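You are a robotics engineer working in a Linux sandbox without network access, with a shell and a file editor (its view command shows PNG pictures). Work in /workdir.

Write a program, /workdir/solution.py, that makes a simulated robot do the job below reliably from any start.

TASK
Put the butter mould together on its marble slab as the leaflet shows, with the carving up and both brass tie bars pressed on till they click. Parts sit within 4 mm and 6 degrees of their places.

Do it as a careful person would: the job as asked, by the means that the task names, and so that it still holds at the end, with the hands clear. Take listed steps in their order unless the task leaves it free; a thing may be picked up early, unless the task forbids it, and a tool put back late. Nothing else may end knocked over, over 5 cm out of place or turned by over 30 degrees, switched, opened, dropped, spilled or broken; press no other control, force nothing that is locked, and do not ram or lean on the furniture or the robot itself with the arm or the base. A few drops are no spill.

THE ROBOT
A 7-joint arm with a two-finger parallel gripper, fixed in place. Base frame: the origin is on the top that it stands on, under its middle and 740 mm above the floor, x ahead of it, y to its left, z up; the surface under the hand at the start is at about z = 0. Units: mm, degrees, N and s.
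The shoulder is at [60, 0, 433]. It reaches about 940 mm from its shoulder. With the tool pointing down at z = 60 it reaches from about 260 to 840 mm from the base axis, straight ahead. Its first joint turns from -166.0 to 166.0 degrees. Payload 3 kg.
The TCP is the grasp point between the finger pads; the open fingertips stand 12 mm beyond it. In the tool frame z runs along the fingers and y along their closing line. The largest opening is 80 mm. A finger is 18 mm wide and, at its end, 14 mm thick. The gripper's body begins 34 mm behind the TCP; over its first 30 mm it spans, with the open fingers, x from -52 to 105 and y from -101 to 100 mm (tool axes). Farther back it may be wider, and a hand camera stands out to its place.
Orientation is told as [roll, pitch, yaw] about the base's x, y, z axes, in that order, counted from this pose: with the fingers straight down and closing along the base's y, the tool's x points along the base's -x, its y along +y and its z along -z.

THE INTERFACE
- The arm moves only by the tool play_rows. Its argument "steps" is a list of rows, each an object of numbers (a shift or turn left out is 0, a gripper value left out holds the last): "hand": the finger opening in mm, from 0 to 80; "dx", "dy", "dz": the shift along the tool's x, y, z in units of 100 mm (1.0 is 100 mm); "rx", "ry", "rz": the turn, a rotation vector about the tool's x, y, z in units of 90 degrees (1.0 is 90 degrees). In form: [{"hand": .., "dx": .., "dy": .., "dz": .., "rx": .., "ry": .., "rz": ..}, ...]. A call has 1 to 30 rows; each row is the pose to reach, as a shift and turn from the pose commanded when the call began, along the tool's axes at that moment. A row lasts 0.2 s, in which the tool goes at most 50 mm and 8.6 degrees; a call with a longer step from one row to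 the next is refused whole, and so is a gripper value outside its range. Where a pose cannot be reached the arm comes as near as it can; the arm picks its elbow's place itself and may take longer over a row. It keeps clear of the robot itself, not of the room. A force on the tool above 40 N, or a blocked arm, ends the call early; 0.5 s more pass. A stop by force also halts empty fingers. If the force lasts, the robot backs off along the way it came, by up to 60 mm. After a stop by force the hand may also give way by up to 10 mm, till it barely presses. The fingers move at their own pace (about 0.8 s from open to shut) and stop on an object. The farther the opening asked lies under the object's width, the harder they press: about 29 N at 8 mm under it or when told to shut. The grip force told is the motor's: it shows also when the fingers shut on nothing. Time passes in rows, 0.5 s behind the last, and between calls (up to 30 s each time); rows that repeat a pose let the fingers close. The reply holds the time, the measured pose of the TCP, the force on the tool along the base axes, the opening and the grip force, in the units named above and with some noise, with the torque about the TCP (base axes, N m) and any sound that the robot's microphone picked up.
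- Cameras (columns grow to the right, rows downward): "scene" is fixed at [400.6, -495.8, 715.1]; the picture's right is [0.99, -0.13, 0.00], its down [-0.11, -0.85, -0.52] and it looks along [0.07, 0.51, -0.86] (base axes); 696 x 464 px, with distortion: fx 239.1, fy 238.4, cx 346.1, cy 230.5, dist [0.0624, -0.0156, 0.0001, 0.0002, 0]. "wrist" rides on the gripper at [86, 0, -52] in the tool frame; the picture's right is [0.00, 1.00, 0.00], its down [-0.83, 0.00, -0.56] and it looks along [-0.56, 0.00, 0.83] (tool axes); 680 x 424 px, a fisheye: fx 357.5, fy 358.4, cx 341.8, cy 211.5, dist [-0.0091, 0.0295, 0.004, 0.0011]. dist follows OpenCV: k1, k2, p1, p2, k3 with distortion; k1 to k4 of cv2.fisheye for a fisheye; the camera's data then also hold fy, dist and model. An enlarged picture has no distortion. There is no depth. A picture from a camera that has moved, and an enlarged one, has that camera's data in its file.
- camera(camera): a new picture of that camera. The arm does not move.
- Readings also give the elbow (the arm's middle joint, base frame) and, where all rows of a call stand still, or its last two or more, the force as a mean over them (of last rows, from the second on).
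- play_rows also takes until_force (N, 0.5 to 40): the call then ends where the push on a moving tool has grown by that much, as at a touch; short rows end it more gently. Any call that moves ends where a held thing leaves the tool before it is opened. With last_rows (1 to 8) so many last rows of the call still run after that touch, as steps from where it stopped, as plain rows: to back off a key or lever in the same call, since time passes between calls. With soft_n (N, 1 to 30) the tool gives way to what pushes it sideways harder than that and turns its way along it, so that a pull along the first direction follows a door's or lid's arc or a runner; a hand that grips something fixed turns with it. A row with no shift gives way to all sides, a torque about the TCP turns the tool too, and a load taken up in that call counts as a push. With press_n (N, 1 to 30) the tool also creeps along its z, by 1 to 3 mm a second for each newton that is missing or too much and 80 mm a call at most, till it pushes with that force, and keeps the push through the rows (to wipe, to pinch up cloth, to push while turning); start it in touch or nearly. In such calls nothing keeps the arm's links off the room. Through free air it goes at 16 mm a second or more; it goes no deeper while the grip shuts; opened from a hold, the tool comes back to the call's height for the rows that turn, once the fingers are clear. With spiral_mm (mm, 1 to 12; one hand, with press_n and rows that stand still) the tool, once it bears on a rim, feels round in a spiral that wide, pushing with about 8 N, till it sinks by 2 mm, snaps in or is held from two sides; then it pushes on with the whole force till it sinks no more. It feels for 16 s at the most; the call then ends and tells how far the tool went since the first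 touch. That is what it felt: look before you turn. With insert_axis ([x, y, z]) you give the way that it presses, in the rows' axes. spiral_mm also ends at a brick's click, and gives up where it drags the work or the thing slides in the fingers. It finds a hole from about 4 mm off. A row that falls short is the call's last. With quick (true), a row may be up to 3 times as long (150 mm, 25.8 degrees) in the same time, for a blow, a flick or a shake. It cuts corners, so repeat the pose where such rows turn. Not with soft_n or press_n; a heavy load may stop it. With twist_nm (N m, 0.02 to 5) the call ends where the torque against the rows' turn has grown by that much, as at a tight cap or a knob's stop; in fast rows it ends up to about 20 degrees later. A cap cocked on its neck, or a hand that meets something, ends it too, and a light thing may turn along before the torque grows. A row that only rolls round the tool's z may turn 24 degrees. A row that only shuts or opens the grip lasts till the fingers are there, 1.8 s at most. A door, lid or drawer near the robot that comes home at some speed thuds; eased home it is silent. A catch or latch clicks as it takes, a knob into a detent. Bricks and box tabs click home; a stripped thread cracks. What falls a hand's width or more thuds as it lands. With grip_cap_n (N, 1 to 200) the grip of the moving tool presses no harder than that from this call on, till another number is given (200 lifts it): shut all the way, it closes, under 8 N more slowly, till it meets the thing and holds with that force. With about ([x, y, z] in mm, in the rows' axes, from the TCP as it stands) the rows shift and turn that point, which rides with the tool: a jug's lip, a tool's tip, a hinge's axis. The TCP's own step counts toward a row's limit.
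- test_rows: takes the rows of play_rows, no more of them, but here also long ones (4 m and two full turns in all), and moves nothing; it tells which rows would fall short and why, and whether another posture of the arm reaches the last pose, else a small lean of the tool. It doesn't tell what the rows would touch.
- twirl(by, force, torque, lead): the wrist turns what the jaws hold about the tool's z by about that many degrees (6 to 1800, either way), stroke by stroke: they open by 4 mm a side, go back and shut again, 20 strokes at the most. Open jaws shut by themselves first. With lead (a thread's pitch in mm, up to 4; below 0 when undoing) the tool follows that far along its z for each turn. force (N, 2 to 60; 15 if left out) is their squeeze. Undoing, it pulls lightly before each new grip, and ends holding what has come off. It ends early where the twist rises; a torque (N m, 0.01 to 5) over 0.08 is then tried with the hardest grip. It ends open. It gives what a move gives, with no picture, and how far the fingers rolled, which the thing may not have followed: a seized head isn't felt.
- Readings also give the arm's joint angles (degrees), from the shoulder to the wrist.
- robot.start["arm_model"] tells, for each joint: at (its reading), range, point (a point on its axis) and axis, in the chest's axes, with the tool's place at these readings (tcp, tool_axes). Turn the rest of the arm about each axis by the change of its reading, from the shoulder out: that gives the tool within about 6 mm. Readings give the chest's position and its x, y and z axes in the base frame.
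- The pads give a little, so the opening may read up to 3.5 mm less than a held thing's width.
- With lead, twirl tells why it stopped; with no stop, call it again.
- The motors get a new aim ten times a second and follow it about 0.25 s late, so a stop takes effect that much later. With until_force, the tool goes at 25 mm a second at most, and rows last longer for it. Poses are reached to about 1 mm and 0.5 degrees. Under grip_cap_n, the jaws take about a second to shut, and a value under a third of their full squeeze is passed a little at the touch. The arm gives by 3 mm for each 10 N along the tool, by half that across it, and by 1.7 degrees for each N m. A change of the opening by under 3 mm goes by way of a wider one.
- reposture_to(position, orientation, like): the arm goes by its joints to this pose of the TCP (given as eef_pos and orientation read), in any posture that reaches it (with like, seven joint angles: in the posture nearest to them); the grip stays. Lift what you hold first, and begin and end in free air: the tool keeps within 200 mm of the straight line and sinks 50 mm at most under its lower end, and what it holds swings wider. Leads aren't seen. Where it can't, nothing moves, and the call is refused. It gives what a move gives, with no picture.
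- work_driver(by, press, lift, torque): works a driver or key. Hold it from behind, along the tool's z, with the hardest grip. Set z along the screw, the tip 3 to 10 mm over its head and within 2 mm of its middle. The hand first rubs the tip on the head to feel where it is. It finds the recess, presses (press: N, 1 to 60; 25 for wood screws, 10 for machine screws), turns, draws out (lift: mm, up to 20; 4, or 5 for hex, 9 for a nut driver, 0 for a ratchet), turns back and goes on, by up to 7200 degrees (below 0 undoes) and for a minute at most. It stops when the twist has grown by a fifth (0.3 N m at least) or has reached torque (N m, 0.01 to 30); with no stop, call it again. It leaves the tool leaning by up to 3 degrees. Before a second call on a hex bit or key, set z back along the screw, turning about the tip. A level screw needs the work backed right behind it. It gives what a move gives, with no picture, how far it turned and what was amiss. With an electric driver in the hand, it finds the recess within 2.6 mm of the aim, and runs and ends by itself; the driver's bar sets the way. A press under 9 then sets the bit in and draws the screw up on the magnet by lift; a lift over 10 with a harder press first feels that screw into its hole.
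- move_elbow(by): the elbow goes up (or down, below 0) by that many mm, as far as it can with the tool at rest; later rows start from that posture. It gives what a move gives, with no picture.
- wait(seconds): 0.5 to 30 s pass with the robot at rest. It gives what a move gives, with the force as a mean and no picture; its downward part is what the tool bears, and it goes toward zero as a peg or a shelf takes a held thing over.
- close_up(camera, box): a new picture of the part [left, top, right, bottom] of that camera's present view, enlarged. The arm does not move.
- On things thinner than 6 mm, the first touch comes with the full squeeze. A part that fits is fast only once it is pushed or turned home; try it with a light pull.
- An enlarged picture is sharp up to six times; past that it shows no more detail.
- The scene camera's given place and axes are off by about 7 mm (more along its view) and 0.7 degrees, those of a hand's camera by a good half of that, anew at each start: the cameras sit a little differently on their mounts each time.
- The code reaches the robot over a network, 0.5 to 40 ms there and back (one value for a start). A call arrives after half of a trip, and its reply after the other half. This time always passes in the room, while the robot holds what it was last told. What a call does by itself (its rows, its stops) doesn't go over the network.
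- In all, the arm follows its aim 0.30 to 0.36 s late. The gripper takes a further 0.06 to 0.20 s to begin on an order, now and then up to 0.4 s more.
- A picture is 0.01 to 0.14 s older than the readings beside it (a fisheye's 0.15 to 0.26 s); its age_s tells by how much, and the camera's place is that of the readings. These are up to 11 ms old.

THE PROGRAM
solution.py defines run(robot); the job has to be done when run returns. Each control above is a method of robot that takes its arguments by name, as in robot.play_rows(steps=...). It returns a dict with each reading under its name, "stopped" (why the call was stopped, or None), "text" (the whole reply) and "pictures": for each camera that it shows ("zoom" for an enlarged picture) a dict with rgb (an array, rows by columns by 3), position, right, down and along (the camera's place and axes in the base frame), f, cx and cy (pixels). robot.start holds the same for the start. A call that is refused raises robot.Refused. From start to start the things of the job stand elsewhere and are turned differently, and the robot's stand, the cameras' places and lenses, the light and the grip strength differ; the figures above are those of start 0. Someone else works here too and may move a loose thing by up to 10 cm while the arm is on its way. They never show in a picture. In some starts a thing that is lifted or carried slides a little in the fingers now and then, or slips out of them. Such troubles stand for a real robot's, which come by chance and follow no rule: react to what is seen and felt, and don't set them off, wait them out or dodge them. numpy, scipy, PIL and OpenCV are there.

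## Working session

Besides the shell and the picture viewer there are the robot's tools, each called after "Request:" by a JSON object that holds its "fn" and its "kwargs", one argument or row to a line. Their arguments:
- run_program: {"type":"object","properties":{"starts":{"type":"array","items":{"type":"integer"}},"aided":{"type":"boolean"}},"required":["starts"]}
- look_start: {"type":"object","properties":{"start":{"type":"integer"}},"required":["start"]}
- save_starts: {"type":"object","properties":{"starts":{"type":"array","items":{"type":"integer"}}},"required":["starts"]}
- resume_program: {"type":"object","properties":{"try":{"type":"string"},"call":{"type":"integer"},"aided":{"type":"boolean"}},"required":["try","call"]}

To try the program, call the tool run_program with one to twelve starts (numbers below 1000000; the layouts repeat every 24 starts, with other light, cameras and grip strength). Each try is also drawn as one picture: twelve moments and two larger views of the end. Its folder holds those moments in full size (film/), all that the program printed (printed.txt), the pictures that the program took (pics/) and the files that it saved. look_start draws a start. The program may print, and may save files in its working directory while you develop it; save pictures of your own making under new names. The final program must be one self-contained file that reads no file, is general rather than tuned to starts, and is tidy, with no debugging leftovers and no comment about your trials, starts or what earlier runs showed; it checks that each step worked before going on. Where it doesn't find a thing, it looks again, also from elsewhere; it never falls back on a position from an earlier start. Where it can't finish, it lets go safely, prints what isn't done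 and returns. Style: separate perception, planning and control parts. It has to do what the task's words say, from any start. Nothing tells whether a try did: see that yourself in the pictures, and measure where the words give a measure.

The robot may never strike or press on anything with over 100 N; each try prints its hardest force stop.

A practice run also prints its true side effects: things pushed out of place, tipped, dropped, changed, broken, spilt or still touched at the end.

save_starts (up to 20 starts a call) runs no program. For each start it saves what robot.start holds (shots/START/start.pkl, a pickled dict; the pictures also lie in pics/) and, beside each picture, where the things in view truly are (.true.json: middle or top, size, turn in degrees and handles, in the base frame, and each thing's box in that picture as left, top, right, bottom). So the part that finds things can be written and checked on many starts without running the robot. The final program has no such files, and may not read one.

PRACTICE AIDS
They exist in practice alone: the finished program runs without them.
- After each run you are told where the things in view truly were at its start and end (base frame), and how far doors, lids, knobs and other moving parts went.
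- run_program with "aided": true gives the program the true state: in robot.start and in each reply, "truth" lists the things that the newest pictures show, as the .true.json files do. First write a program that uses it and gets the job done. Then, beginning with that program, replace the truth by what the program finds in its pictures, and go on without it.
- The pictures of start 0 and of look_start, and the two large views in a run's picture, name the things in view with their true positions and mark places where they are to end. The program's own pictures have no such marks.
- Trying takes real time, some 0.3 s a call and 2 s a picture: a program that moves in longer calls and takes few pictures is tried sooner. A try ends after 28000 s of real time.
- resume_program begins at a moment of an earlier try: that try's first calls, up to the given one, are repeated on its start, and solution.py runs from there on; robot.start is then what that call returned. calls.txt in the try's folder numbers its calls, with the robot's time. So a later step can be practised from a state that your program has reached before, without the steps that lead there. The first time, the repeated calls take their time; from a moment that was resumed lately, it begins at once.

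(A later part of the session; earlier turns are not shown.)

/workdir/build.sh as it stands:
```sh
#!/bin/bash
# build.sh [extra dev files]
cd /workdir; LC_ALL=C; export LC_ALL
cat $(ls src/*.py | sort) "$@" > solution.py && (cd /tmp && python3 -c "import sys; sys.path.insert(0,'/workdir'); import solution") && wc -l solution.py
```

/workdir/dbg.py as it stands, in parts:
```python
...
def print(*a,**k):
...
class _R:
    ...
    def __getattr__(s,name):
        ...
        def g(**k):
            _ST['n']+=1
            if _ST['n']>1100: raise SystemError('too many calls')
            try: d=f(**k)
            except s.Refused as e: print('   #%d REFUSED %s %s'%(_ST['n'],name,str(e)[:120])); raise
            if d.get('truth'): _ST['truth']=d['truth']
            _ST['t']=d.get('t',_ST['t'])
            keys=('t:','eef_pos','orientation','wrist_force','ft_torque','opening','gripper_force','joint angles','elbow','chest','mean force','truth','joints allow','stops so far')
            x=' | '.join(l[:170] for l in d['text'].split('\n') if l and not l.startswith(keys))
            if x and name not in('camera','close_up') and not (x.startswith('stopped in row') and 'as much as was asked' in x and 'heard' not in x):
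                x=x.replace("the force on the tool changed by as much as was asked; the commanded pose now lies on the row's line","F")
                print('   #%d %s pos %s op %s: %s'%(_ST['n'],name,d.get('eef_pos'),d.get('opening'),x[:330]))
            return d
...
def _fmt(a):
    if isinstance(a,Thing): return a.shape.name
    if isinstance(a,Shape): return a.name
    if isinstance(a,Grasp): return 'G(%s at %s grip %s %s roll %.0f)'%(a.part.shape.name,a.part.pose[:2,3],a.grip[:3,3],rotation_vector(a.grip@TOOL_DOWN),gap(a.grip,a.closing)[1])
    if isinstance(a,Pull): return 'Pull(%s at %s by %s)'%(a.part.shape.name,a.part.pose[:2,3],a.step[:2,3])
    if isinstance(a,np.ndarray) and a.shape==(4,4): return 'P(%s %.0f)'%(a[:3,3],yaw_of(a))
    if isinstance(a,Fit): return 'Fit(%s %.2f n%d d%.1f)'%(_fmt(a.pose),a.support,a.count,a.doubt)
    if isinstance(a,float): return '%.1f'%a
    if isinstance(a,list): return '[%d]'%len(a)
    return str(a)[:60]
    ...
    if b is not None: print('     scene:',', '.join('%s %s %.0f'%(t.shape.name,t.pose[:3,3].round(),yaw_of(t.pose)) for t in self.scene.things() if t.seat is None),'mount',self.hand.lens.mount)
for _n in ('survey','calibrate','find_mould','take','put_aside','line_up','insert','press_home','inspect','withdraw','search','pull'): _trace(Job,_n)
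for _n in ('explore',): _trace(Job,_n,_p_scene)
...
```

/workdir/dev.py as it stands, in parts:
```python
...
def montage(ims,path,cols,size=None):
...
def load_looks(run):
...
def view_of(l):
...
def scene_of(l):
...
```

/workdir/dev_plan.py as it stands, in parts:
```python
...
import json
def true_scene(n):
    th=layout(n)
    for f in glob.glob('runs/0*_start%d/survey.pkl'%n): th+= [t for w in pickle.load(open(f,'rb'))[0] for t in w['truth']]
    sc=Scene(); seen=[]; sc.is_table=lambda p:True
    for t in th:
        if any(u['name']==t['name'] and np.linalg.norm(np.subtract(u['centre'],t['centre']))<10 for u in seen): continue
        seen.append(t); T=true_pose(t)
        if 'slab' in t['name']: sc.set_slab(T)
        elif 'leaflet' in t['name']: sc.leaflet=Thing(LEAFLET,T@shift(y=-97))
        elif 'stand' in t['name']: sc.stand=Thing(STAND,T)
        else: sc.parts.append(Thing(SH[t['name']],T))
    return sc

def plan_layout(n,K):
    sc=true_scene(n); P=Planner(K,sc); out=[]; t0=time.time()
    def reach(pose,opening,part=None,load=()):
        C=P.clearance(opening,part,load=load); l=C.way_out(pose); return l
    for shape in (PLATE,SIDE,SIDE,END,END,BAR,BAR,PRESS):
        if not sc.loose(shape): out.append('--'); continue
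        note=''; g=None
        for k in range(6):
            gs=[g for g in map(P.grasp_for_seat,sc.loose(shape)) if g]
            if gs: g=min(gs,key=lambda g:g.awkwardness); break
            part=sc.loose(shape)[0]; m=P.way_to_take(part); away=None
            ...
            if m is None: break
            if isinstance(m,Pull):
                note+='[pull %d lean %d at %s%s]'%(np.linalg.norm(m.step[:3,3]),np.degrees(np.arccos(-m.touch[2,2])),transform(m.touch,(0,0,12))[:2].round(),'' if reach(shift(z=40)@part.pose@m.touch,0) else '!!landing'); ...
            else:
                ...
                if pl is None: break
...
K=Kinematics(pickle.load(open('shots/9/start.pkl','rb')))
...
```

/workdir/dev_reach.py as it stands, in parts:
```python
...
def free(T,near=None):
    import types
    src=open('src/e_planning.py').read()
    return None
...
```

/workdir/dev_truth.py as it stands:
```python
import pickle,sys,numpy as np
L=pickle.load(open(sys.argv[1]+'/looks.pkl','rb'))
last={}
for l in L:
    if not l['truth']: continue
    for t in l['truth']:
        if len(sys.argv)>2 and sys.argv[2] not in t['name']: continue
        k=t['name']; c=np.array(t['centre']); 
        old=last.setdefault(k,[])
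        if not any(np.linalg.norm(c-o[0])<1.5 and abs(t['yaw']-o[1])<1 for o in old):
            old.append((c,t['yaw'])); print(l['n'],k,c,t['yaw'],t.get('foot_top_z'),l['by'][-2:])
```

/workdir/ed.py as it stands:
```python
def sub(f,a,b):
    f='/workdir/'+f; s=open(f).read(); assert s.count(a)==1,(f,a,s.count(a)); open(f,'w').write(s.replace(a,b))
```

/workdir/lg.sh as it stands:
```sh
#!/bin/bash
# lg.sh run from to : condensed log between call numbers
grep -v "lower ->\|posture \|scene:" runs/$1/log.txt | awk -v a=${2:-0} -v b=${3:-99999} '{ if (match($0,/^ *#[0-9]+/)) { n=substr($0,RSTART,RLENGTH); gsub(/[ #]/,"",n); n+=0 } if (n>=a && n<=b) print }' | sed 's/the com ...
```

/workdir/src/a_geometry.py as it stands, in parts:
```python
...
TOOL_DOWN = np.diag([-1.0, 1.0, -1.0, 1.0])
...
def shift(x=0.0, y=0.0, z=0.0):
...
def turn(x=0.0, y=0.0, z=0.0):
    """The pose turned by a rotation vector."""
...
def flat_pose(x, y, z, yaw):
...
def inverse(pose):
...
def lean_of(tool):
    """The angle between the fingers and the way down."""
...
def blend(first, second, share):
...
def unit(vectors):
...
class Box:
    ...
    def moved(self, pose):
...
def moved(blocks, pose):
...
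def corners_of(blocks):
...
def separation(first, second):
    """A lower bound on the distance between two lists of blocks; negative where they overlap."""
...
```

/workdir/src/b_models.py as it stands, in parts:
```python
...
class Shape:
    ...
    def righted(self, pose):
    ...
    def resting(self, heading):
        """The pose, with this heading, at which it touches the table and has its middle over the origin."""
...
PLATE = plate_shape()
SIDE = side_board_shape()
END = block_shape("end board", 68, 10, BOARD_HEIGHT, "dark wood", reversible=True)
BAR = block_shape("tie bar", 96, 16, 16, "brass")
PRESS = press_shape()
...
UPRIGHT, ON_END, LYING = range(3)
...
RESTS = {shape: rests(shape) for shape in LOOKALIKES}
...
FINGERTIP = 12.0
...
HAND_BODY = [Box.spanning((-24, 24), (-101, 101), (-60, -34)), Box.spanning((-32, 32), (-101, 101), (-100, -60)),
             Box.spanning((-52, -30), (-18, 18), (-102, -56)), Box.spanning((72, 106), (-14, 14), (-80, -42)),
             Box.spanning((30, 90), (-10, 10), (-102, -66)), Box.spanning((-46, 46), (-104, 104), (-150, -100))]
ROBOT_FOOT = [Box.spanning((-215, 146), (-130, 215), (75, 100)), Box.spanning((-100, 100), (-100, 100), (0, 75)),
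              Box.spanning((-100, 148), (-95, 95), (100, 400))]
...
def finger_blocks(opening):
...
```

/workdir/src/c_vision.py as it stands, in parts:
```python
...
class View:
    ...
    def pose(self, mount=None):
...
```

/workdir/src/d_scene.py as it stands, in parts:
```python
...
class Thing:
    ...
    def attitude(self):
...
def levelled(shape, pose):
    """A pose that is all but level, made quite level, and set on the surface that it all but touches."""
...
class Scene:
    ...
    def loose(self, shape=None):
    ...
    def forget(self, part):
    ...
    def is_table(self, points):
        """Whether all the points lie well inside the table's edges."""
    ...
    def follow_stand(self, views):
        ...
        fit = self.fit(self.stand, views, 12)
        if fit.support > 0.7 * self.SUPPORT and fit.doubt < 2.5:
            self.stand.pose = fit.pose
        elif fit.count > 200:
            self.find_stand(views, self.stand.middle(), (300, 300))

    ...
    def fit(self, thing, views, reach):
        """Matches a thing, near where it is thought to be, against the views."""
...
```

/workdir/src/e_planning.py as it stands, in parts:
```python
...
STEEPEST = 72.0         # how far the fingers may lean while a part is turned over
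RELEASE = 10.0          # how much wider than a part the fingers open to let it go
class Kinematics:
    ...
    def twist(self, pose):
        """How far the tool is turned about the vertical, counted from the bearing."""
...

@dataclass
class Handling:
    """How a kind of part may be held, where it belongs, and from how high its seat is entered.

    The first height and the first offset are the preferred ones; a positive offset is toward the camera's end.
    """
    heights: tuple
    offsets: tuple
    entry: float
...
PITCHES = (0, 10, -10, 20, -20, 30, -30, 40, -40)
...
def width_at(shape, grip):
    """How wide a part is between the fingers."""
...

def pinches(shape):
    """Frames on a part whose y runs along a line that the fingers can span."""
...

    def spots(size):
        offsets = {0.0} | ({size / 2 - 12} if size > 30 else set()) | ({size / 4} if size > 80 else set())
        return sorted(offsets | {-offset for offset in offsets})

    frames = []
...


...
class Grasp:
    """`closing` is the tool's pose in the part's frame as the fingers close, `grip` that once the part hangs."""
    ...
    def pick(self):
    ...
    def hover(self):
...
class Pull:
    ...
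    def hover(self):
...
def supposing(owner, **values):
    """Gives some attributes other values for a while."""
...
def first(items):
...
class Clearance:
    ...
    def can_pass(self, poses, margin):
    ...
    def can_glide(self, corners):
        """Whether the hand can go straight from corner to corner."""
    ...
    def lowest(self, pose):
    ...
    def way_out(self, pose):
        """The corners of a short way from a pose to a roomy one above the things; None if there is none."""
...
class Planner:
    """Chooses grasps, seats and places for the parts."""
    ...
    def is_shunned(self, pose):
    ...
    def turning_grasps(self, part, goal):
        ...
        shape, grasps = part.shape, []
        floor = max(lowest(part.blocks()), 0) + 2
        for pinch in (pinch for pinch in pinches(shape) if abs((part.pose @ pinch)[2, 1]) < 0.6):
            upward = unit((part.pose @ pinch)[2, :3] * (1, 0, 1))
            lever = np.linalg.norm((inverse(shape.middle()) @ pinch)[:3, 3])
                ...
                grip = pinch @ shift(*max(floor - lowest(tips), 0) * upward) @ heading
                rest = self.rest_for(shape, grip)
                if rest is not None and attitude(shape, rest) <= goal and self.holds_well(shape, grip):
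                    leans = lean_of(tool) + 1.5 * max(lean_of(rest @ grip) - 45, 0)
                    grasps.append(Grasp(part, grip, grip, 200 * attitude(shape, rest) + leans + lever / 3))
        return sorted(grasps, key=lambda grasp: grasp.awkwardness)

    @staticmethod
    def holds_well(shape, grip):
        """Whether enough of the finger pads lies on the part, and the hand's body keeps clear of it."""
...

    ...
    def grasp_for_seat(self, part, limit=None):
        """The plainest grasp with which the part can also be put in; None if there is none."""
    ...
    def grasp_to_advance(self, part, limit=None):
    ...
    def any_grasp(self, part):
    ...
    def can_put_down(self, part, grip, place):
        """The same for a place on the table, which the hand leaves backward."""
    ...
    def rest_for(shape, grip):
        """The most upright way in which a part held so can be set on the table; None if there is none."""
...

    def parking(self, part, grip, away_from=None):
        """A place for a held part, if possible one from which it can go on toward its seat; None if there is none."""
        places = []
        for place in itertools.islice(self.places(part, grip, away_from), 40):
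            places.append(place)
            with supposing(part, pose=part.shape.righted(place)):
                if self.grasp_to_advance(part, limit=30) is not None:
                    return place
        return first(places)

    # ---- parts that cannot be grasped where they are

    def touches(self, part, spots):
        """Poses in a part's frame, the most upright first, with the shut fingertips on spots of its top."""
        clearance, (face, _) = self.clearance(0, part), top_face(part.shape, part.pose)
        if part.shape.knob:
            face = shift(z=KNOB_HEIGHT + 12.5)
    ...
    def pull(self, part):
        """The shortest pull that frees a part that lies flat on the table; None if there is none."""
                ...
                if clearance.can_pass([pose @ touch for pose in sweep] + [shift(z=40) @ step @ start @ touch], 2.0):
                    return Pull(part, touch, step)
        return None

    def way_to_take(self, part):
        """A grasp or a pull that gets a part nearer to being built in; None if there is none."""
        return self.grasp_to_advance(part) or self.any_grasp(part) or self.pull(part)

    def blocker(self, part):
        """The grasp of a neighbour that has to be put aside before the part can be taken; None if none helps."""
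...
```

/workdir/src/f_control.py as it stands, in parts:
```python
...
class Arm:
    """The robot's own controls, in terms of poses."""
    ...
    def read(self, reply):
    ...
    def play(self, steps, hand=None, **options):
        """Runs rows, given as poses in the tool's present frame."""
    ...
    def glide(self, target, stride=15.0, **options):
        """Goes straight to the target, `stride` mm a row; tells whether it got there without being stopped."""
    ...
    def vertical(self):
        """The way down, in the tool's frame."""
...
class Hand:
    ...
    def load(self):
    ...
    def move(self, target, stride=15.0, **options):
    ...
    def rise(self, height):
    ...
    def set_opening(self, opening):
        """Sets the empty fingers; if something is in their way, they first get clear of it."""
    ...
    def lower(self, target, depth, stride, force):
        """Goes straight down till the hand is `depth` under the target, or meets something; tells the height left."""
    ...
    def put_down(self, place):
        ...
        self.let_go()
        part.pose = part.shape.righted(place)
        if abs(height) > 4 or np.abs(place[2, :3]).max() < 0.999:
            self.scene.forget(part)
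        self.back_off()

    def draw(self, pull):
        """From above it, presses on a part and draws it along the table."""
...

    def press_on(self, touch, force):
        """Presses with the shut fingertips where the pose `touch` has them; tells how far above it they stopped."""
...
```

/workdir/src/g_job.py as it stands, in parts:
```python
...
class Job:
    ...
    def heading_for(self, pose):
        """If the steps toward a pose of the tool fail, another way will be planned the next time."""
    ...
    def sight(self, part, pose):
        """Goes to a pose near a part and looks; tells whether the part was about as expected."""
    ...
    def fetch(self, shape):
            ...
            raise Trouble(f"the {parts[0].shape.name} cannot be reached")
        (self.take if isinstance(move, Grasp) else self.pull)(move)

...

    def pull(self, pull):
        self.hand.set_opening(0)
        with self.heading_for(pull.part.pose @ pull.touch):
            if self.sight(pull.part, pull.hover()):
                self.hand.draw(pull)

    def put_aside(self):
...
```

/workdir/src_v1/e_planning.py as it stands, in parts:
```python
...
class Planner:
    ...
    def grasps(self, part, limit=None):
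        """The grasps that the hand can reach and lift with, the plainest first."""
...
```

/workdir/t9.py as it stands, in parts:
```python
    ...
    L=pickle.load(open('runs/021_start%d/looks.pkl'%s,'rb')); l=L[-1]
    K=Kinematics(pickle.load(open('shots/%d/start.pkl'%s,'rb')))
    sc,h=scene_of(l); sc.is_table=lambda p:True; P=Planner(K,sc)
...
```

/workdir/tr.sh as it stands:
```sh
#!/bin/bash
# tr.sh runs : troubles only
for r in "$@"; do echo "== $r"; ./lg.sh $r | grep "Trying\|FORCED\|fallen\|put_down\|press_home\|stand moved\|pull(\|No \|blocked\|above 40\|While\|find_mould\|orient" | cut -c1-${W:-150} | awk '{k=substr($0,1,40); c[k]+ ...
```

```bash
cd /workdir && export OMP_NUM_THREADS=1 OPENBLAS_NUM_THREADS=1 && cat > e1.py <<'E'
from ed import sub
import re
s=open('src/e_planning.py').read()
a=s.index("    @staticmethod\n    def rest_for(shape, grip):"); b=s.index("    def parking(self")
s=s[:a]+'''    def places(self, part, grip, rest, away_from):
        """Free, roomy places on the table where a held part can be put down on one of its rests, the nearest first."""
        obstacles, now = self.scene.obstacles(part) + ROBOT_FOOT, self.kinematics.twist(part.pose @ grip)
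        spots = itertools.starmap(self.kinematics.spot, itertools.product(range(-110, 111, 6), range(330, 700, 45)))
        for spot in sorted(spots, key=lambda spot: np.linalg.norm(spot[:2] - part.pose[:2, 3])):
            if (away_from is None or np.linalg.norm(spot - away_from) > 260) and self.scene.is_table(spot[None]):
                places = [flat_pose(*spot, yaw) @ rest for yaw in range(0, 360, 30)]
                for place in sorted(places, key=lambda place: abs(self.kinematics.twist(place @ grip) - now)):
                    blocks = moved(part.shape.blocks, place)
                    if (self.scene.is_table(corners_of(blocks)) and separation(blocks, obstacles) > 45
                            and self.can_put_down(part, grip, place)):
                        yield place

'''+s[b:]
a=s.index("    def parking(self"); b=s.index("    # ---- parts that cannot")
s=s[:a]+'''    def parking(self, part, grip, away_from=None):
        """A place for a held part, if possible one from which it can go on toward its seat; None if there is none."""
        shape = part.shape
        rests = [rest for rest in RESTS[shape] if lean_of(rest @ grip) < STEEPEST + 5 and headroom(shape, rest, grip) > -2]
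        for rest in rests + [shape.resting(shift(*-part.pose[:3, 3]) @ part.pose)]:
            rest, places = shift(z=max(0.5 - headroom(shape, rest, grip), 0)) @ rest, []
            for place in itertools.islice(self.places(part, grip, rest, away_from), 40):
                places.append(place)
                with supposing(part, pose=shape.righted(levelled(shape, place))):
                    if self.grasp_to_advance(part, limit=30) is not None:
                        return place
            if places:
                return places[0]
        return None

'''+s[b:]
open('src/e_planning.py','w').write(s)
sub('src/e_planning.py','''def pinches(shape):''','''def headroom(shape, rest, grip):
    """By how much the hand could be lower, and still keep clear of the table, when it holds a part at a rest."""
    tool = rest @ grip
    lean = np.radians(lean_of(tool))
    wrist = tool[2, 3] + Kinematics.HAND * np.cos(lean) - Kinematics.WRIST * np.sin(lean)
    return min(wrist - Kinematics.LINK_RADIUS - 4, lowest(moved(HAND_BODY, tool)) - 5,
               lowest(moved(finger_blocks(width_at(shape, grip) + RELEASE), tool)) - 1)


def pinches(shape):''')
sub('src/e_planning.py','''        offsets = {0.0} | ({size / 2 - 12} if size > 30 else set()) | ({size / 4} if size > 80 else set())
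        return sorted(offsets | {-offset for offset in offsets})
''','''        offsets = [size / 2 + 2] * (size < 80) + [size / 2 - 12] * (size > 30) + [size / 4] * (size > 80)
        return [0] + offsets + [-offset for offset in offsets]
''')
sub('src/e_planning.py','''                rest = self.rest_for(shape, grip)
                if rest is not None and attitude(shape, rest) <= goal and self.holds_well(shape, grip):
                    leans = lean_of(tool) + 1.5 * max(lean_of(rest @ grip) - 45, 0)
                    grasps.append(Grasp(part, grip, grip, 200 * attitude(shape, rest) + leans + lever / 3))
''','''                rest = first(rest for rest in rests
                             if lean_of(rest @ grip) <= STEEPEST and headroom(shape, rest, grip) > 0.5)
                if rest is not None and self.holds_well(shape, grip):
                    leans = lean_of(tool) + 1.5 * max(lean_of(rest @ grip) - 45, 0)
                    cramped = 3 * max(8 - headroom(shape, rest, grip), 0)
                    grasps.append(Grasp(part, grip, grip, 200 * attitude(shape, rest) + leans + cramped + lever / 3))
''')
sub('src/e_planning.py','''        floor = max(lowest(part.blocks()), 0) + 2
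''','''        floor = max(lowest(part.blocks()), 0) + 2
        rests = [rest for rest in RESTS[shape] if attitude(shape, rest) <= goal]
''')
sub('src/e_planning.py','''@dataclass
class Pull:
    """The shut fingertips press on a flat part, at the pose `touch` in its frame, and draw it along by `step`."""
    part: Thing
    touch: np.ndarray
    step: np.ndarray
''','''@dataclass
class Slide:
    """The shut fingertips go to the pose `touch` in a part's frame, and move it along by `step`."""
    part: Thing
    touch: np.ndarray
    step: np.ndarray
    on_top: bool        # whether they press on the part and draw it, or push it from the side
''')
sub('src/e_planning.py',"return Pull(part, touch, step)","return Slide(part, touch, step, True)")
sub('src/e_planning.py','''    def way_to_take(self, part):
        """A grasp or a pull that gets a part nearer to being built in; None if there is none."""
        return self.grasp_to_advance(part) or self.any_grasp(part) or self.pull(part)
''','''    def push(self, part):
        """The shortest push that gets a part well away from what it leans on or lies close to; else None."""
        clearance, blocks, middle = self.clearance(0, part), part.blocks(), part.middle()
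        ways = [sign * unit(axis * (1, 1, 0)) for axis in part.pose[:3, :3].T if abs(axis[2]) < 0.9 for sign in (1, -1)]
        heights = (max(middle[2] - 5, 3), corners_of(blocks)[:, 2].max() - 8)
        for distance, way in itertools.product((45, 70, 110, 160), ways):
            sweep = [moved(blocks, shift(*share * distance * way)) for share in np.linspace(0.1, 1, 10)]
            room = [separation(swept, clearance.obstacles + ROBOT_FOOT) for swept in sweep]
            if min(room) < -2 or room[-1] < 35 or not self.scene.is_table(corners_of(sweep[-1])):
                continue
            for height, pitch, yaw in itertools.product(heights, PITCHES, range(0, 360, 90)):
                tool = flat_pose(*middle[:2], height, np.degrees(np.arctan2(way[1], way[0])) + yaw)
                tool = tool @ turn(y=pitch) @ TOOL_DOWN @ shift(9 * np.sign(pitch), 0, -FINGERTIP)
                starts = (shift(*-back * way) @ tool for back in range(10, 200, 3))
                start = first(pose for pose in starts if separation(moved(clearance.fingers, pose), blocks) > 4)
                step = shift(*(distance + 4) * way)
                path = [shift(z=40) @ start, start, blend(start, step @ start, 0.5), step @ start]
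                if (not self.is_shunned(start) and self.clearance(0).can_pass(path[:2], 1.0)
                        and clearance.can_glide(path + [step @ path[0]]) and self.clearance(0).way_out(path[0])):
                    return Slide(part, inverse(part.pose) @ start, step, False)
        return None

    def way_to_take(self, part):
        """A grasp or a slide that gets a part nearer to being built in; None if there is none."""
        return self.grasp_to_advance(part) or self.any_grasp(part) or self.pull(part) or self.push(part)
''')
sub('src/f_control.py','''        part.pose = part.shape.righted(place)
''','''        part.pose = part.shape.righted(levelled(part.shape, place))
''')
sub('src/f_control.py','''        if abs(height) > 4 or np.abs(place[2, :3]).max() < 0.999:
''','''        if abs(height) > 4 or lowest(part.blocks()) > 0.5 or np.abs(part.pose[2, :3]).max() < 0.999:
''')
s=open('src/f_control.py').read()
a=s.index("    def draw(self, pull)"); b=s.index("    def press_on(")
s=s[:a]+'''    def slide(self, slide):
        """From its hover pose, moves a part along the table with the shut fingertips."""
        touch = slide.part.pose @ slide.touch
        self.move(shift(z=10) @ touch, 4, until_force=6)
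        if slide.on_top:
            self.lower(touch, 6, 1.0, 4)
            down, step = 3 * self.arm.vertical(), self.arm.pose[:3, :3].T @ slide.step[:3, 3]
            shares = np.r_[0, np.linspace(0, 1, min(Arm.ROWS - 1, int(np.linalg.norm(step) / 3) + 2))]
            self.arm.play([shift(*down + share * step) for share in shares])
        else:
            self.move(touch, 2, until_force=4)
            self.arm.glide(slide.step @ touch, 3, until_force=8)
            self.arm.glide(shift(*-4 * unit(slide.step[:3, 3])) @ self.arm.pose, 2)
        slide.part.pose = slide.step @ slide.part.pose
        self.scene.forget(slide.part)
        self.rise(40)

'''+s[b:]
open('src/f_control.py','w').write(s)
sub('src/g_job.py','''else self.pull)(move)''','''else self.slide)(move)''')
sub('src/g_job.py','''    def pull(self, pull):
        self.hand.set_opening(0)
        with self.heading_for(pull.part.pose @ pull.touch):
            if self.sight(pull.part, pull.hover()):
                self.hand.draw(pull)
''','''    def slide(self, slide):
        self.hand.set_opening(0)
        with self.heading_for(slide.part.pose @ slide.touch):
            if self.sight(slide.part, slide.hover()):
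                self.hand.slide(slide)
''')
sub('src/d_scene.py','''        if fit.support > 0.7 * self.SUPPORT and fit.doubt < 2.5:
            self.stand.pose = fit.pose
        elif fit.count > 200:''','''        if fit.support > self.SUPPORT and fit.doubt < 1:
            self.stand.pose = fit.pose
        elif fit.support < 0.7 * self.SUPPORT and fit.count > 200:''')
sub('dbg.py',"isinstance(a,Pull): return 'Pull(","isinstance(a,Slide): return 'Slide(")
sub('dbg.py',"'search','pull')","'search','slide')")
sub('dev_plan.py',"isinstance(m,Pull)","isinstance(m,Slide)")
sub('tr.sh',"pull(","slide(")
E
python3 e1.py; cat > dev_right.py <<'E'
"""planning-only check of the ways to right fallen parts at random places"""
from dev import *
src=open('dev_plan.py').read(); exec(src[src.index('def true_scene'):src.index('def plan_layout')])
seed=int(sys.argv[1]); rng=np.random.default_rng(seed); kinds=sys.argv[3:]
CASES={'side':(SIDE,turn(x=90)),'end':(END,turn(x=90)),'bar90':(BAR,turn(x=90)),'bar180':(BAR,turn(x=180)),'plate180':(PLATE,turn(x=180)),'plate90':(PLATE,turn(x=90)),'press':(PRESS,turn(x=77)),'pressend':(PRESS,turn(y=120))}
for trial in range(int(sys.argv[2])):
  for kind in kinds:
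    n=int(rng.integers(24)); K=Kinematics(pickle.load(open('shots/%d/start.pkl'%n,'rb'))); sc=true_scene(n); P=Planner(K,sc)
    shape,head=CASES[kind]
    if not sc.loose(shape) or sc.slab is None: continue
    part=sc.loose(shape)[0]; p0=part.middle()
    for k in range(200):
        c=p0+(sc.slab.pose[:3,3]-p0)*rng.random()**2+rng.normal(0,40,3)
        part.pose=flat_pose(c[0],c[1],0,rng.uniform(0,360))@shape.resting(head)
        if separation(part.blocks(),sc.obstacles(part)+ROBOT_FOOT)>1: break
    note='%s L%d r%.0f room %.0f: '%(kind,n,np.linalg.norm((part.middle()-K.shoulder)[:2]),separation(part.blocks(),sc.obstacles(part))); t=time.process_time()
    for step in range(7):
        if part.attitude()==UPRIGHT and P.grasp_for_seat(part): note+='OK'; break
        m=P.way_to_take(part); away=None
        if m is None: m=P.blocker(part); away=part.middle(); note+='blocker '
        if m is None: note+='!!STUCK'; break
        if isinstance(m,Slide): note+='%s%d '%('pull' if m.on_top else 'push',np.linalg.norm(m.step[:3,3])); part.pose=m.step@part.pose
        else:
            pl=P.parking(m.part,m.grip,away)
            if pl is None: note+='!!NOPLACE'; break
            note+='[%d>%d a%d] '%(lean_of(m.pick()),lean_of(pl@m.grip),attitude(m.part.shape,pl)); m.part.pose=m.part.shape.righted(levelled(m.part.shape,pl))
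    else: note+='!!LOOP'
    print(note,'%.0fs'%(time.process_time()-t),flush=True)
E
(timeout 550 python3 dev_right.py 1 7 side end > v/f0.txt 2>&1 & timeout 550 python3 dev_right.py 2 2 bar90 bar180 plate180 plate90 press pressend > v/f1.txt 2>&1; wait); cat v/f0.txt v/f1.txt
```

```text
Traceback (most recent call last):
  File "/workdir/dev_right.py", line 19, in <module>
    m=P.way_to_take(part); away=None
  File "/workdir/src/e_planning.py", line 556, in way_to_take
    return self.grasp_to_advance(part) or self.any_grasp(part) or self.pull(part) or self.push(part)
           ~~~~~~~~~~~~~~~~~~~~~^^^^^^
  File "/workdir/src/e_planning.py", line 423, in grasp_to_advance
    return (self.grasp_for_seat if part.attitude() == UPRIGHT else self.grasp_to_right)(part, limit)
           ~~~~~~~~~~~~~~~~~~~~~~~~~~~~~~~~~~~~~~~~~~~~~~~~~~~~~~~~~~~~~~~~~~~~~~~~~~~~^^^^^^^^^^^^^
  File "/workdir/src/e_planning.py", line 420, in grasp_to_right
    return first(filter(self.can_pick, self.turning_grasps(part, part.attitude() - 1)[:limit]))
                                       ~~~~~~~~~~~~~~~~~~~^^^^^^^^^^^^^^^^^^^^^^^^^^^
  File "/workdir/src/e_planning.py", line 381, in turning_grasps
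    for pinch in (pinch for pinch in pinches(shape) if abs((part.pose @ pinch)[2, 1]) < 0.6):
                                     ~~~~~~~^^^^^^^
  File "/workdir/src/e_planning.py", line 175, in pinches
    frames += [shape.middle() @ heading @ shift(x, 0, z) for x in spots(length) for z in spots(height)]
                                                                  ~~~~~^^^^^^^^
  File "/workdir/src/e_planning.py", line 168, in spots
    offsets = [size / 2 + 2] * (size < 80) + [size / 2 - 12] * (size > 30) + [size / 4] * (size > 80)
              ~~~~~~~~~~~~~~~^~~~~~~~~~~~~
TypeError: can't multiply sequence by non-int of type 'numpy.bool'
Traceback (most recent call last):
  File "/workdir/dev_right.py", line 19, in <module>
    m=P.way_to_take(part); away=None
  File "/workdir/src/e_planning.py", line 556, in way_to_take
    return self.grasp_to_advance(part) or self.any_grasp(part) or self.pull(part) or self.push(part)
           ~~~~~~~~~~~~~~~~~~~~~^^^^^^
  File "/workdir/src/e_planning.py", line 423, in grasp_to_advance
    return (self.grasp_for_seat if part.attitude() == UPRIGHT else self.grasp_to_right)(part, limit)
           ~~~~~~~~~~~~~~~~~~~~~~~~~~~~~~~~~~~~~~~~~~~~~~~~~~~~~~~~~~~~~~~~~~~~~~~~~~~~^^^^^^^^^^^^^
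  File "/workdir/src/e_planning.py", line 420, in grasp_to_right
    return first(filter(self.can_pick, self.turning_grasps(part, part.attitude() - 1)[:limit]))
                                       ~~~~~~~~~~~~~~~~~~~^^^^^^^^^^^^^^^^^^^^^^^^^^^
  File "/workdir/src/e_planning.py", line 381, in turning_grasps
    for pinch in (pinch for pinch in pinches(shape) if abs((part.pose @ pinch)[2, 1]) < 0.6):
                                     ~~~~~~~^^^^^^^
  File "/workdir/src/e_planning.py", line 175, in pinches
    frames += [shape.middle() @ heading @ shift(x, 0, z) for x in spots(length) for z in spots(height)]
                                                                  ~~~~~^^^^^^^^
  File "/workdir/src/e_planning.py", line 168, in spots
    offsets = [size / 2 + 2] * (size < 80) + [size / 2 - 12] * (size > 30) + [size / 4] * (size > 80)
              ~~~~~~~~~~~~~~~^~~~~~~~~~~~~
TypeError: can't multiply sequence by non-int of type 'numpy.bool'
```

```bash
cd /workdir && export OMP_NUM_THREADS=1 OPENBLAS_NUM_THREADS=1 && python3 - <<'E'
from ed import sub
sub('src/e_planning.py','''        offsets = [size / 2 + 2] * (size < 80) + [size / 2 - 12] * (size > 30) + [size / 4] * (size > 80)
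''','''        offsets = [size / 4 if size > 80 else size / 2 + 2] + ([size / 2 - 12] if size > 30 else [])
''')
E
(timeout 550 python3 dev_right.py 1 7 side end > v/f0.txt 2>&1 & timeout 550 python3 dev_right.py 2 2 bar90 bar180 plate180 plate90 press pressend > v/f1.txt 2>&1; wait); cat v/f0.txt v/f1.txt
```

```text
side L11 r892 room 44: blocker [0>0 a0] blocker [0>0 a0] pull100 [24>65 a1] [40>49 a0] OK 376s
end L12 r485 room 39: [0>0 a2] [54>35 a0] OK 56s
side L17 r672 room 15: [29>60 a1] [45>44 a0] OK 4s
end L12 r525 room 3: [0>0 a2] [54>35 a0] OK 53s
bar90 L20 r437 room 54: [50>39 a1] [45>44 a0] OK 12s
bar180 L6 r160 room 70: pull75 [45>44 a1] [40>49 a0] OK 45s
plate180 L6 r354 room 23: [45>44 a1] [40>49 a0] OK 7s
plate90 L3 r625 room 59: [45>45 a1] [40>50 a0] OK 17s
press L11 r305 room 15: [32>44 a0] OK 0s
pressend L22 r280 room 35: push49 push49 push49 push49 push49 push49 push49 !!LOOP 4s
bar90 L0 r288 room 5: [45>44 a1] [45>44 a0] OK 14s
bar180 L6 r174 room 75: [25>25 a2] [49>40 a1] [40>50 a0] OK 11s
plate180 L12 r229 room 2: [14>14 a2] [50>39 a1] [65>24 a0] OK 12s
plate90 L10 r230 room 30: [40>50 a1] [40>50 a0] OK 7s
press L20 r378 room 67: [32>44 a0] OK 2s
pressend L14 r241 room 32: blocker [29>29 a0] push49 blocker [0>0 a0] blocker [0>0 a0] blocker [0>0 a0] blocker [0>0 a0] blocker [0>0 a0] !!LOOP 55s
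```

```bash
cd /workdir && ./lg.sh 021_start7 | grep -A2 "FORCED" | head -4; ./build.sh dbg.py
```

```text
 FORCED DROP side board at [533.7 220.1 145.5] room 23 tilt [-0. -0. -0.]
Trying again: the side board slipped out of the fingers
#122 t192 search(side board, [538.5 231.5 20. ])
2604 solution.py
```

Request:
{"fn": "resume_program", "kwargs": {
  "try": "021_start7",
  "call": 122,
  "aided": true
}}

```text
start 7: the program ran to its end; ended at 1207 s after 557 calls; force stops 0; side effects: none; picture: runs/022_start7/film.png
truly, at the start (base frame, mm): marble slab middle [410.0, 144.0, 43.0], turned -36.0 degrees; carved plate middle [252.0, 30.0, 8.0], turned -116.0 degrees; grooved side board middle [839.0, 259.0, 26.0], turned 153.0 degrees; dark end board middle [581.0, 269.0, 32.0], turned -140.0 degrees; grooved side board middle [617.0, 300.0, 32.0], turned 130.0 degrees; dark end board middle [547.0, 241.0, 32.0], turned -140.0 degrees; butter press middle [372.0, -103.0, 37.0], turned -121.0 degrees; brass tie bar middle [277.0, -237.0, 8.0], turned -111.0 degrees; brass tie bar middle [97.0, -314.0, 8.0], turned -123.0 degrees; butter mould leaflet middle [652.0, -131.0, 133.0], turned -130.0 degrees; board stand middle [602.0, 287.0, 9.0], turned -140.0 degrees
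truly, at the end (base frame, mm): marble slab middle [410.0, 144.0, 43.0], turned -36.0 degrees; carved plate middle [409.0, 144.0, 32.0], turned -36.0 degrees; grooved side board middle [432.0, 175.0, 50.0], turned 144.0 degrees; dark end board middle [361.0, 179.0, 50.0], turned 144.0 degrees; grooved side board middle [387.0, 112.0, 50.0], turned -36.0 degrees; dark end board middle [458.0, 108.0, 50.0], turned 144.0 degrees; butter press middle [409.0, 143.0, 77.0], turned -36.0 degrees; brass tie bar middle [470.0, 100.0, 84.0], turned -36.0 degrees; brass tie bar middle [349.0, 188.0, 84.0], turned -36.0 degrees; board stand middle [611.0, 295.0, 9.0], turned -140.0 degrees; butter mould leaflet middle [652.0, -131.0, 133.0], turned -130.0 degrees
The butter mould is put together.
END calls 557 t 1207.4 cpu 139
```

```bash
cd /workdir; r=$(ls runs | tail -1); echo $r; ./tr.sh $r
```

```text
022_start7
== 022_start7
 fallen side board -> [469.7 253.5 25.1] att 2 up [-11. -99. 4.] true ([467.0, 252.0, 9.0], 90, [0.0, 18.0])
 fallen side board -> [467.2 254. 17.5] att 2 up [ 13. -99. 7.] true ([467.0, 252.0, 9.0], 90, [0.0, 18.0])
Trying again: the carved plate is no longer at its place
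 fallen carved plate -> [409.3 145.1 32. ] att 2 up [ 0. 0. -100.] true ([409.0, 145.0, 32.0], 0, [24.0, 40.0])
 fallen carved plate -> [409.4 145.3 32. ] att 0 up [ 0. -0. 100.] true ([409.0, 145.0, 32.0], 0, [24.0, 40.0])
 orient ['0.33', '0.00'] up [ 0. -0. 100.]
#152 t485 press_home(carved plate)
#177 t547 put_down(P([438.8 285.9 85. ] 150))
Trying again: the side board is no longer at its place
 fallen side board -> [456.1 367.9 9. ] att 2 up [ 0. 100. 0.] true ([456.0, 367.0, 9.0], 90, [0.0, 18.0])
 fallen side board -> [456. 367.9 9. ] att 2 up [ 0. 100. 0.] true ([456.0, 367.0, 9.0], 90, [0.0, 18.0])
#247 t709 put_down(P([388.4 366.9 85. ] 180))
#280 t765 put_down(P([414.4 366.9 0. ] 180))
```

```bash
cd /workdir && export OMP_NUM_THREADS=1 OPENBLAS_NUM_THREADS=1 && W=420 ./lg.sh 022_start7 0 200 | grep -v "mould -> True" | head -40; grep scene: runs/022_start7/log.txt; grep -A3 "#177" runs/022_start7/log.txt; nproc; uptime; python3 dev_truth.py 022_start7 side | head -20
```

```text
#0 t0 explore()
#1 t199 survey()
#45 t269 calibrate()
 carved plate -> True [ 0. 0. -0. 0. -0. -0.] sup 0.45 n533 d0.2
 butter press -> True [-0.1 0.4 0. 0. 0. -0.6] sup 0.59 n718 d0.2
#68 t309 search(side board, None)
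#68 t309 survey()
 fallen side board -> [469.7 253.5 25.1] att 2 up [-11. -99. 4.] true ([467.0, 252.0, 9.0], 90, [0.0, 18.0])
 fallen side board -> [467.2 254. 17.5] att 2 up [ 13. -99. 7.] true ([467.0, 252.0, 9.0], 90, [0.0, 18.0])
#127 t420 take(G(carved plate at [487.1 233.6] grip [42. 0. 18.] [ 23.5 -0. -178.5] roll 0))
 carved plate -> False [0. 0. 0. 0. 0. 0.] sup 0.40 n200 d0.7
Trying again: the carved plate is no longer at its place
#133 t444 search(carved plate, [487.1 233.6 20. ])
 fallen carved plate -> [409.3 145.1 32. ] att 2 up [ 0. 0. -100.] true ([409.0, 145.0, 32.0], 0, [24.0, 40.0])
 fallen carved plate -> [409.4 145.3 32. ] att 0 up [ 0. -0. 100.] true ([409.0, 145.0, 32.0], 0, [24.0, 40.0])
 orient ['0.33', '0.00'] up [ 0. -0. 100.]
#152 t485 press_home(carved plate)
#159 t510 take(G(side board at [447. 235.8] grip [-42.5 -11. 26. ] [ -33.8 -107.3 107.3] roll 0))
 side board -> True [-0.1 0.1 1.9 0. -0.2 0. ] sup 0.64 n165 d0.2
#171 t534 put_aside()
 side board -> True [-1.3 4. 0.2 0. 0.1 -0.1] sup 0.51 n98 d1.7
#177 t547 put_down(P([438.8 285.9 85. ] 150))
#183 t560 take(G(side board at [438.8 285.9] grip [ 0. 0. 54.] [ 68.9 -0. -166.3] roll 0))
 #187 play_rows pos [353.9, 346.6, 418.4] op 38.1: (row 5: joint 5, 6 at its end (1 is at the shoulder); short by 3.0 mm and 5.0 degrees)
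 #188 REFUSED reposture_to it found no way there; nothing moved
 #189 REFUSED reposture_to it found no way there; nothing moved
 #190 REFUSED reposture_to it found no way there; nothing moved
 #191 REFUSED reposture_to it found no way there; nothing moved
 #198 REFUSED reposture_to it found no way there; nothing moved
 #199 REFUSED reposture_to it found no way there; nothing moved
 side board -> False [0. 0. 0. 0. 0. 0.] nofit 0.17/1.6 0.19/2.3
Trying again: the side board is no longer at its place
     scene: marble slab [410. 145.   0.] 144, leaflet [583. -71.   0.] -132, board stand [603. 289.   0.] -140, side board [840. 261.  -0.] 153, end board [548. 254.   6.] 130, end board [582. 271.   6.] 129, tie bar [ 277. -237.    0.] 159, tie bar [  96. -313.    0.] 147, carved plate [484. 225.  -0.] 130, butter press [ 370. -102.   -0.] 59 mount [-2.1  3.5  0.8 -0.3  0.2  0.2]
#177 t547 put_down(P([438.8 285.9  85. ] 150))
     lower -> 1.5 [-2.  -0.3]
     lower -> 2.4 [-2.1 -0.3]
#183 t560 take(G(side board at [438.8 285.9] grip [ 0.  0. 54.] [  68.9   -0.  -166.3] roll 0))
1
 23:46:06 up  2:31,  0 users,  load average: 0.10, 0.12, 0.30Traceback (most recent call last):
  File "/workdir/dev_truth.py", line 2, in <module>
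    L=pickle.load(open(sys.argv[1]+'/looks.pkl','rb'))
                  ~~~~^^^^^^^^^^^^^^^^^^^^^^^^^^^^^^^
FileNotFoundError: [Errno 2] No such file or directory: '022_start7/looks.pkl'
```

```bash
cd /workdir && export OMP_NUM_THREADS=1 OPENBLAS_NUM_THREADS=1 && python3 dev_truth.py runs/022_start7 side | head -12; sed -n 299,325p runs/022_start7/calls.txt | tr '\n' ';'; grep -A14 "^#183" runs/022_start7/log.txt | grep "posture\|straigh"; cat > t7.py <<'E'
from dev import *
L=load_looks(sys.argv[1]); ims=[]
for l in L:
    if int(sys.argv[2])<=l['n']<=int(sys.argv[3]):
        v=view_of(l); sc,h=scene_of(l); print(l['n'],l['by'][-2:],l['tool'][:3,3])
        im=None
        for t in sc.parts: im=draw(v,t.shape,t.pose,im)
        ims.append(im)
montage(ims,'v/a.png',2)
E
python3 t7.py runs/022_start7 160 205
```

```text
5 grooved side board [839. 259.  26.] 153.0 [0.0, 52.0] ['survey', 'look_from']
5 grooved side board [467. 252.   9.] 130.0 [0.0, 18.0] ['survey', 'look_from']
177 grooved side board [414. 290. 170.] 76.0 [84.0, 256.0] ['put_aside', 'look_at_held']
204 grooved side board [456. 367.   9.] 63.0 [0.0, 18.0] ['sight', 'look_from']
247 grooved side board [415. 367. 169.] -39.0 [84.0, 254.0] ['put_aside', 'look_at_held']
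266 grooved side board [414. 366.  85.] 90.0 [0.0, 170.0] ['sight', 'look_from']
280 grooved side board [415. 366. 109.] 180.0 [82.0, 137.0] ['put_aside', 'look_at_held']
290 grooved side board [415. 367.  26.] 179.0 [0.0, 52.0] ['sight', 'look_from']
302 grooved side board [387. 113. 146.] -36.0 [120.0, 172.0] ['line_up', 'look_at_held']
311 grooved side board [386. 113. 116.] -36.0 [90.0, 142.0] ['line_up', 'look_at_held']
321 grooved side board [387. 113.  50.] -36.0 [24.0, 76.0] ['g', 'insert']
341 grooved side board [432. 178. 147.] 144.0 [120.0, 173.0] ['line_up', 'look_at_held']
299 546.7 s camera;300 549.5 s play_rows;301 551.7 s play_rows;302 552.5 s play_rows;303 555.0 s play_rows;304 556.7 s play_rows;305 559.5 s play_rows;306 562.8 s play_rows;307 570.8 s play_rows;308 575.2 s play_rows;309 576.9 s play_rows;310 582.5 s reposture_to;311 584.0 s reposture_to;312 585.6 s reposture_to;313 587.3 s play_rows;314 590.3 s play_rows;315 591.2 s reposture_to;316 597.6 s reposture_to;317 598.4 s reposture_to;318 599.4 s reposture_to;319 600.4 s wait;320 600.4 s camera;321 607.7 s play_rows;322 613.0 s play_rows;323 614.8 s reposture_to;324 616.7 s reposture_to;325 618.5 s reposture_to;   #188 REFUSED reposture_to it found no way there; nothing moved
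   #189 REFUSED reposture_to it found no way there; nothing moved
   #190 REFUSED reposture_to it found no way there; nothing moved
   #191 REFUSED reposture_to it found no way there; nothing moved
   #198 REFUSED reposture_to it found no way there; nothing moved
   #199 REFUSED reposture_to it found no way there; nothing moved
165 ['sight', 'look_from'] [396.1 325.9  84.8]
177 ['put_aside', 'look_at_held'] [421.9 308.3 212. ]
204 ['sight', 'look_from'] [338.4 341.2 145.7]
```

View /workdir/v/a.png

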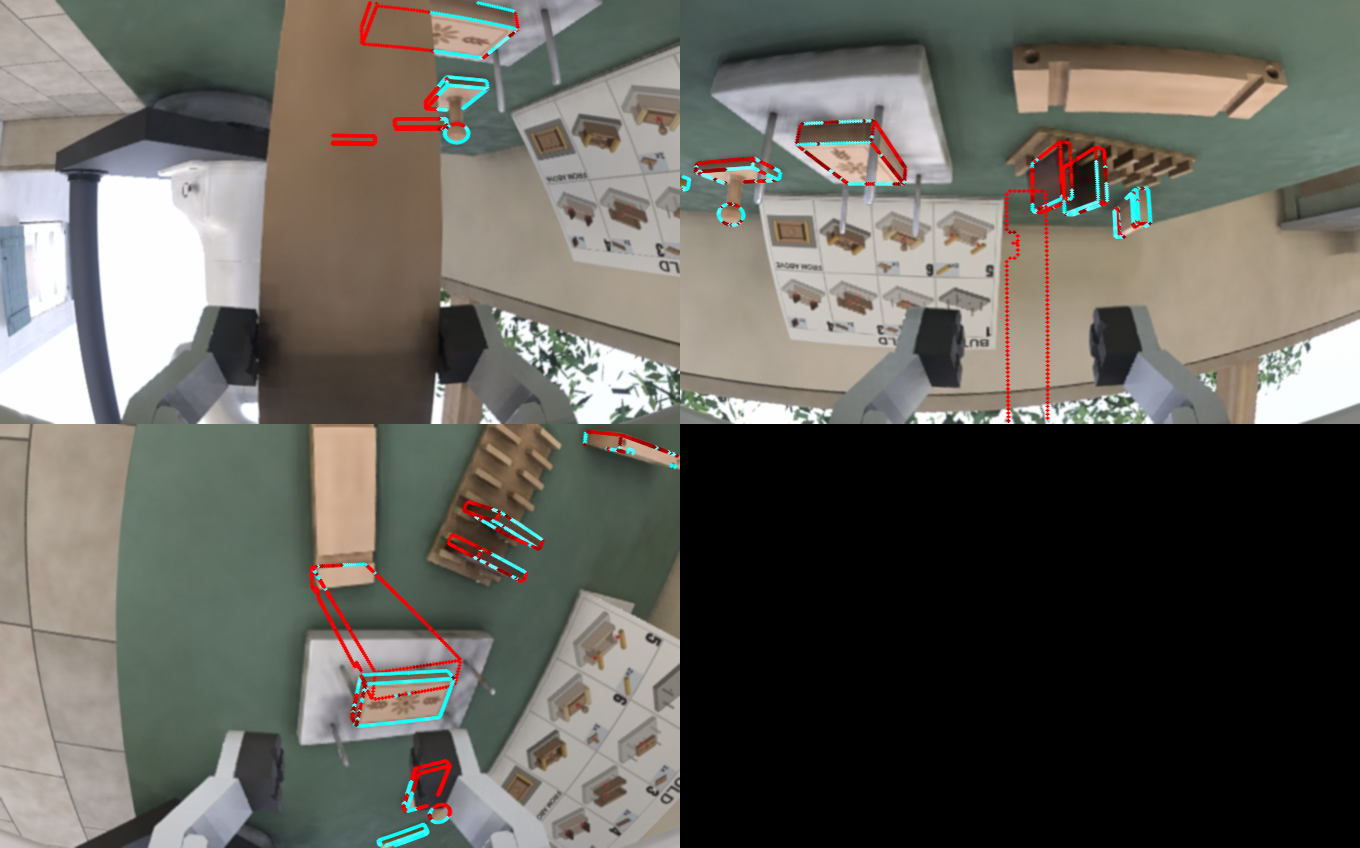

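```bash
cd /workdir && sed -i "s/_ST\['n'\]>1100/_ST['n']>950/" dbg.py && ./build.sh dbg.py drop.py
```

```text
2634 solution.py
```

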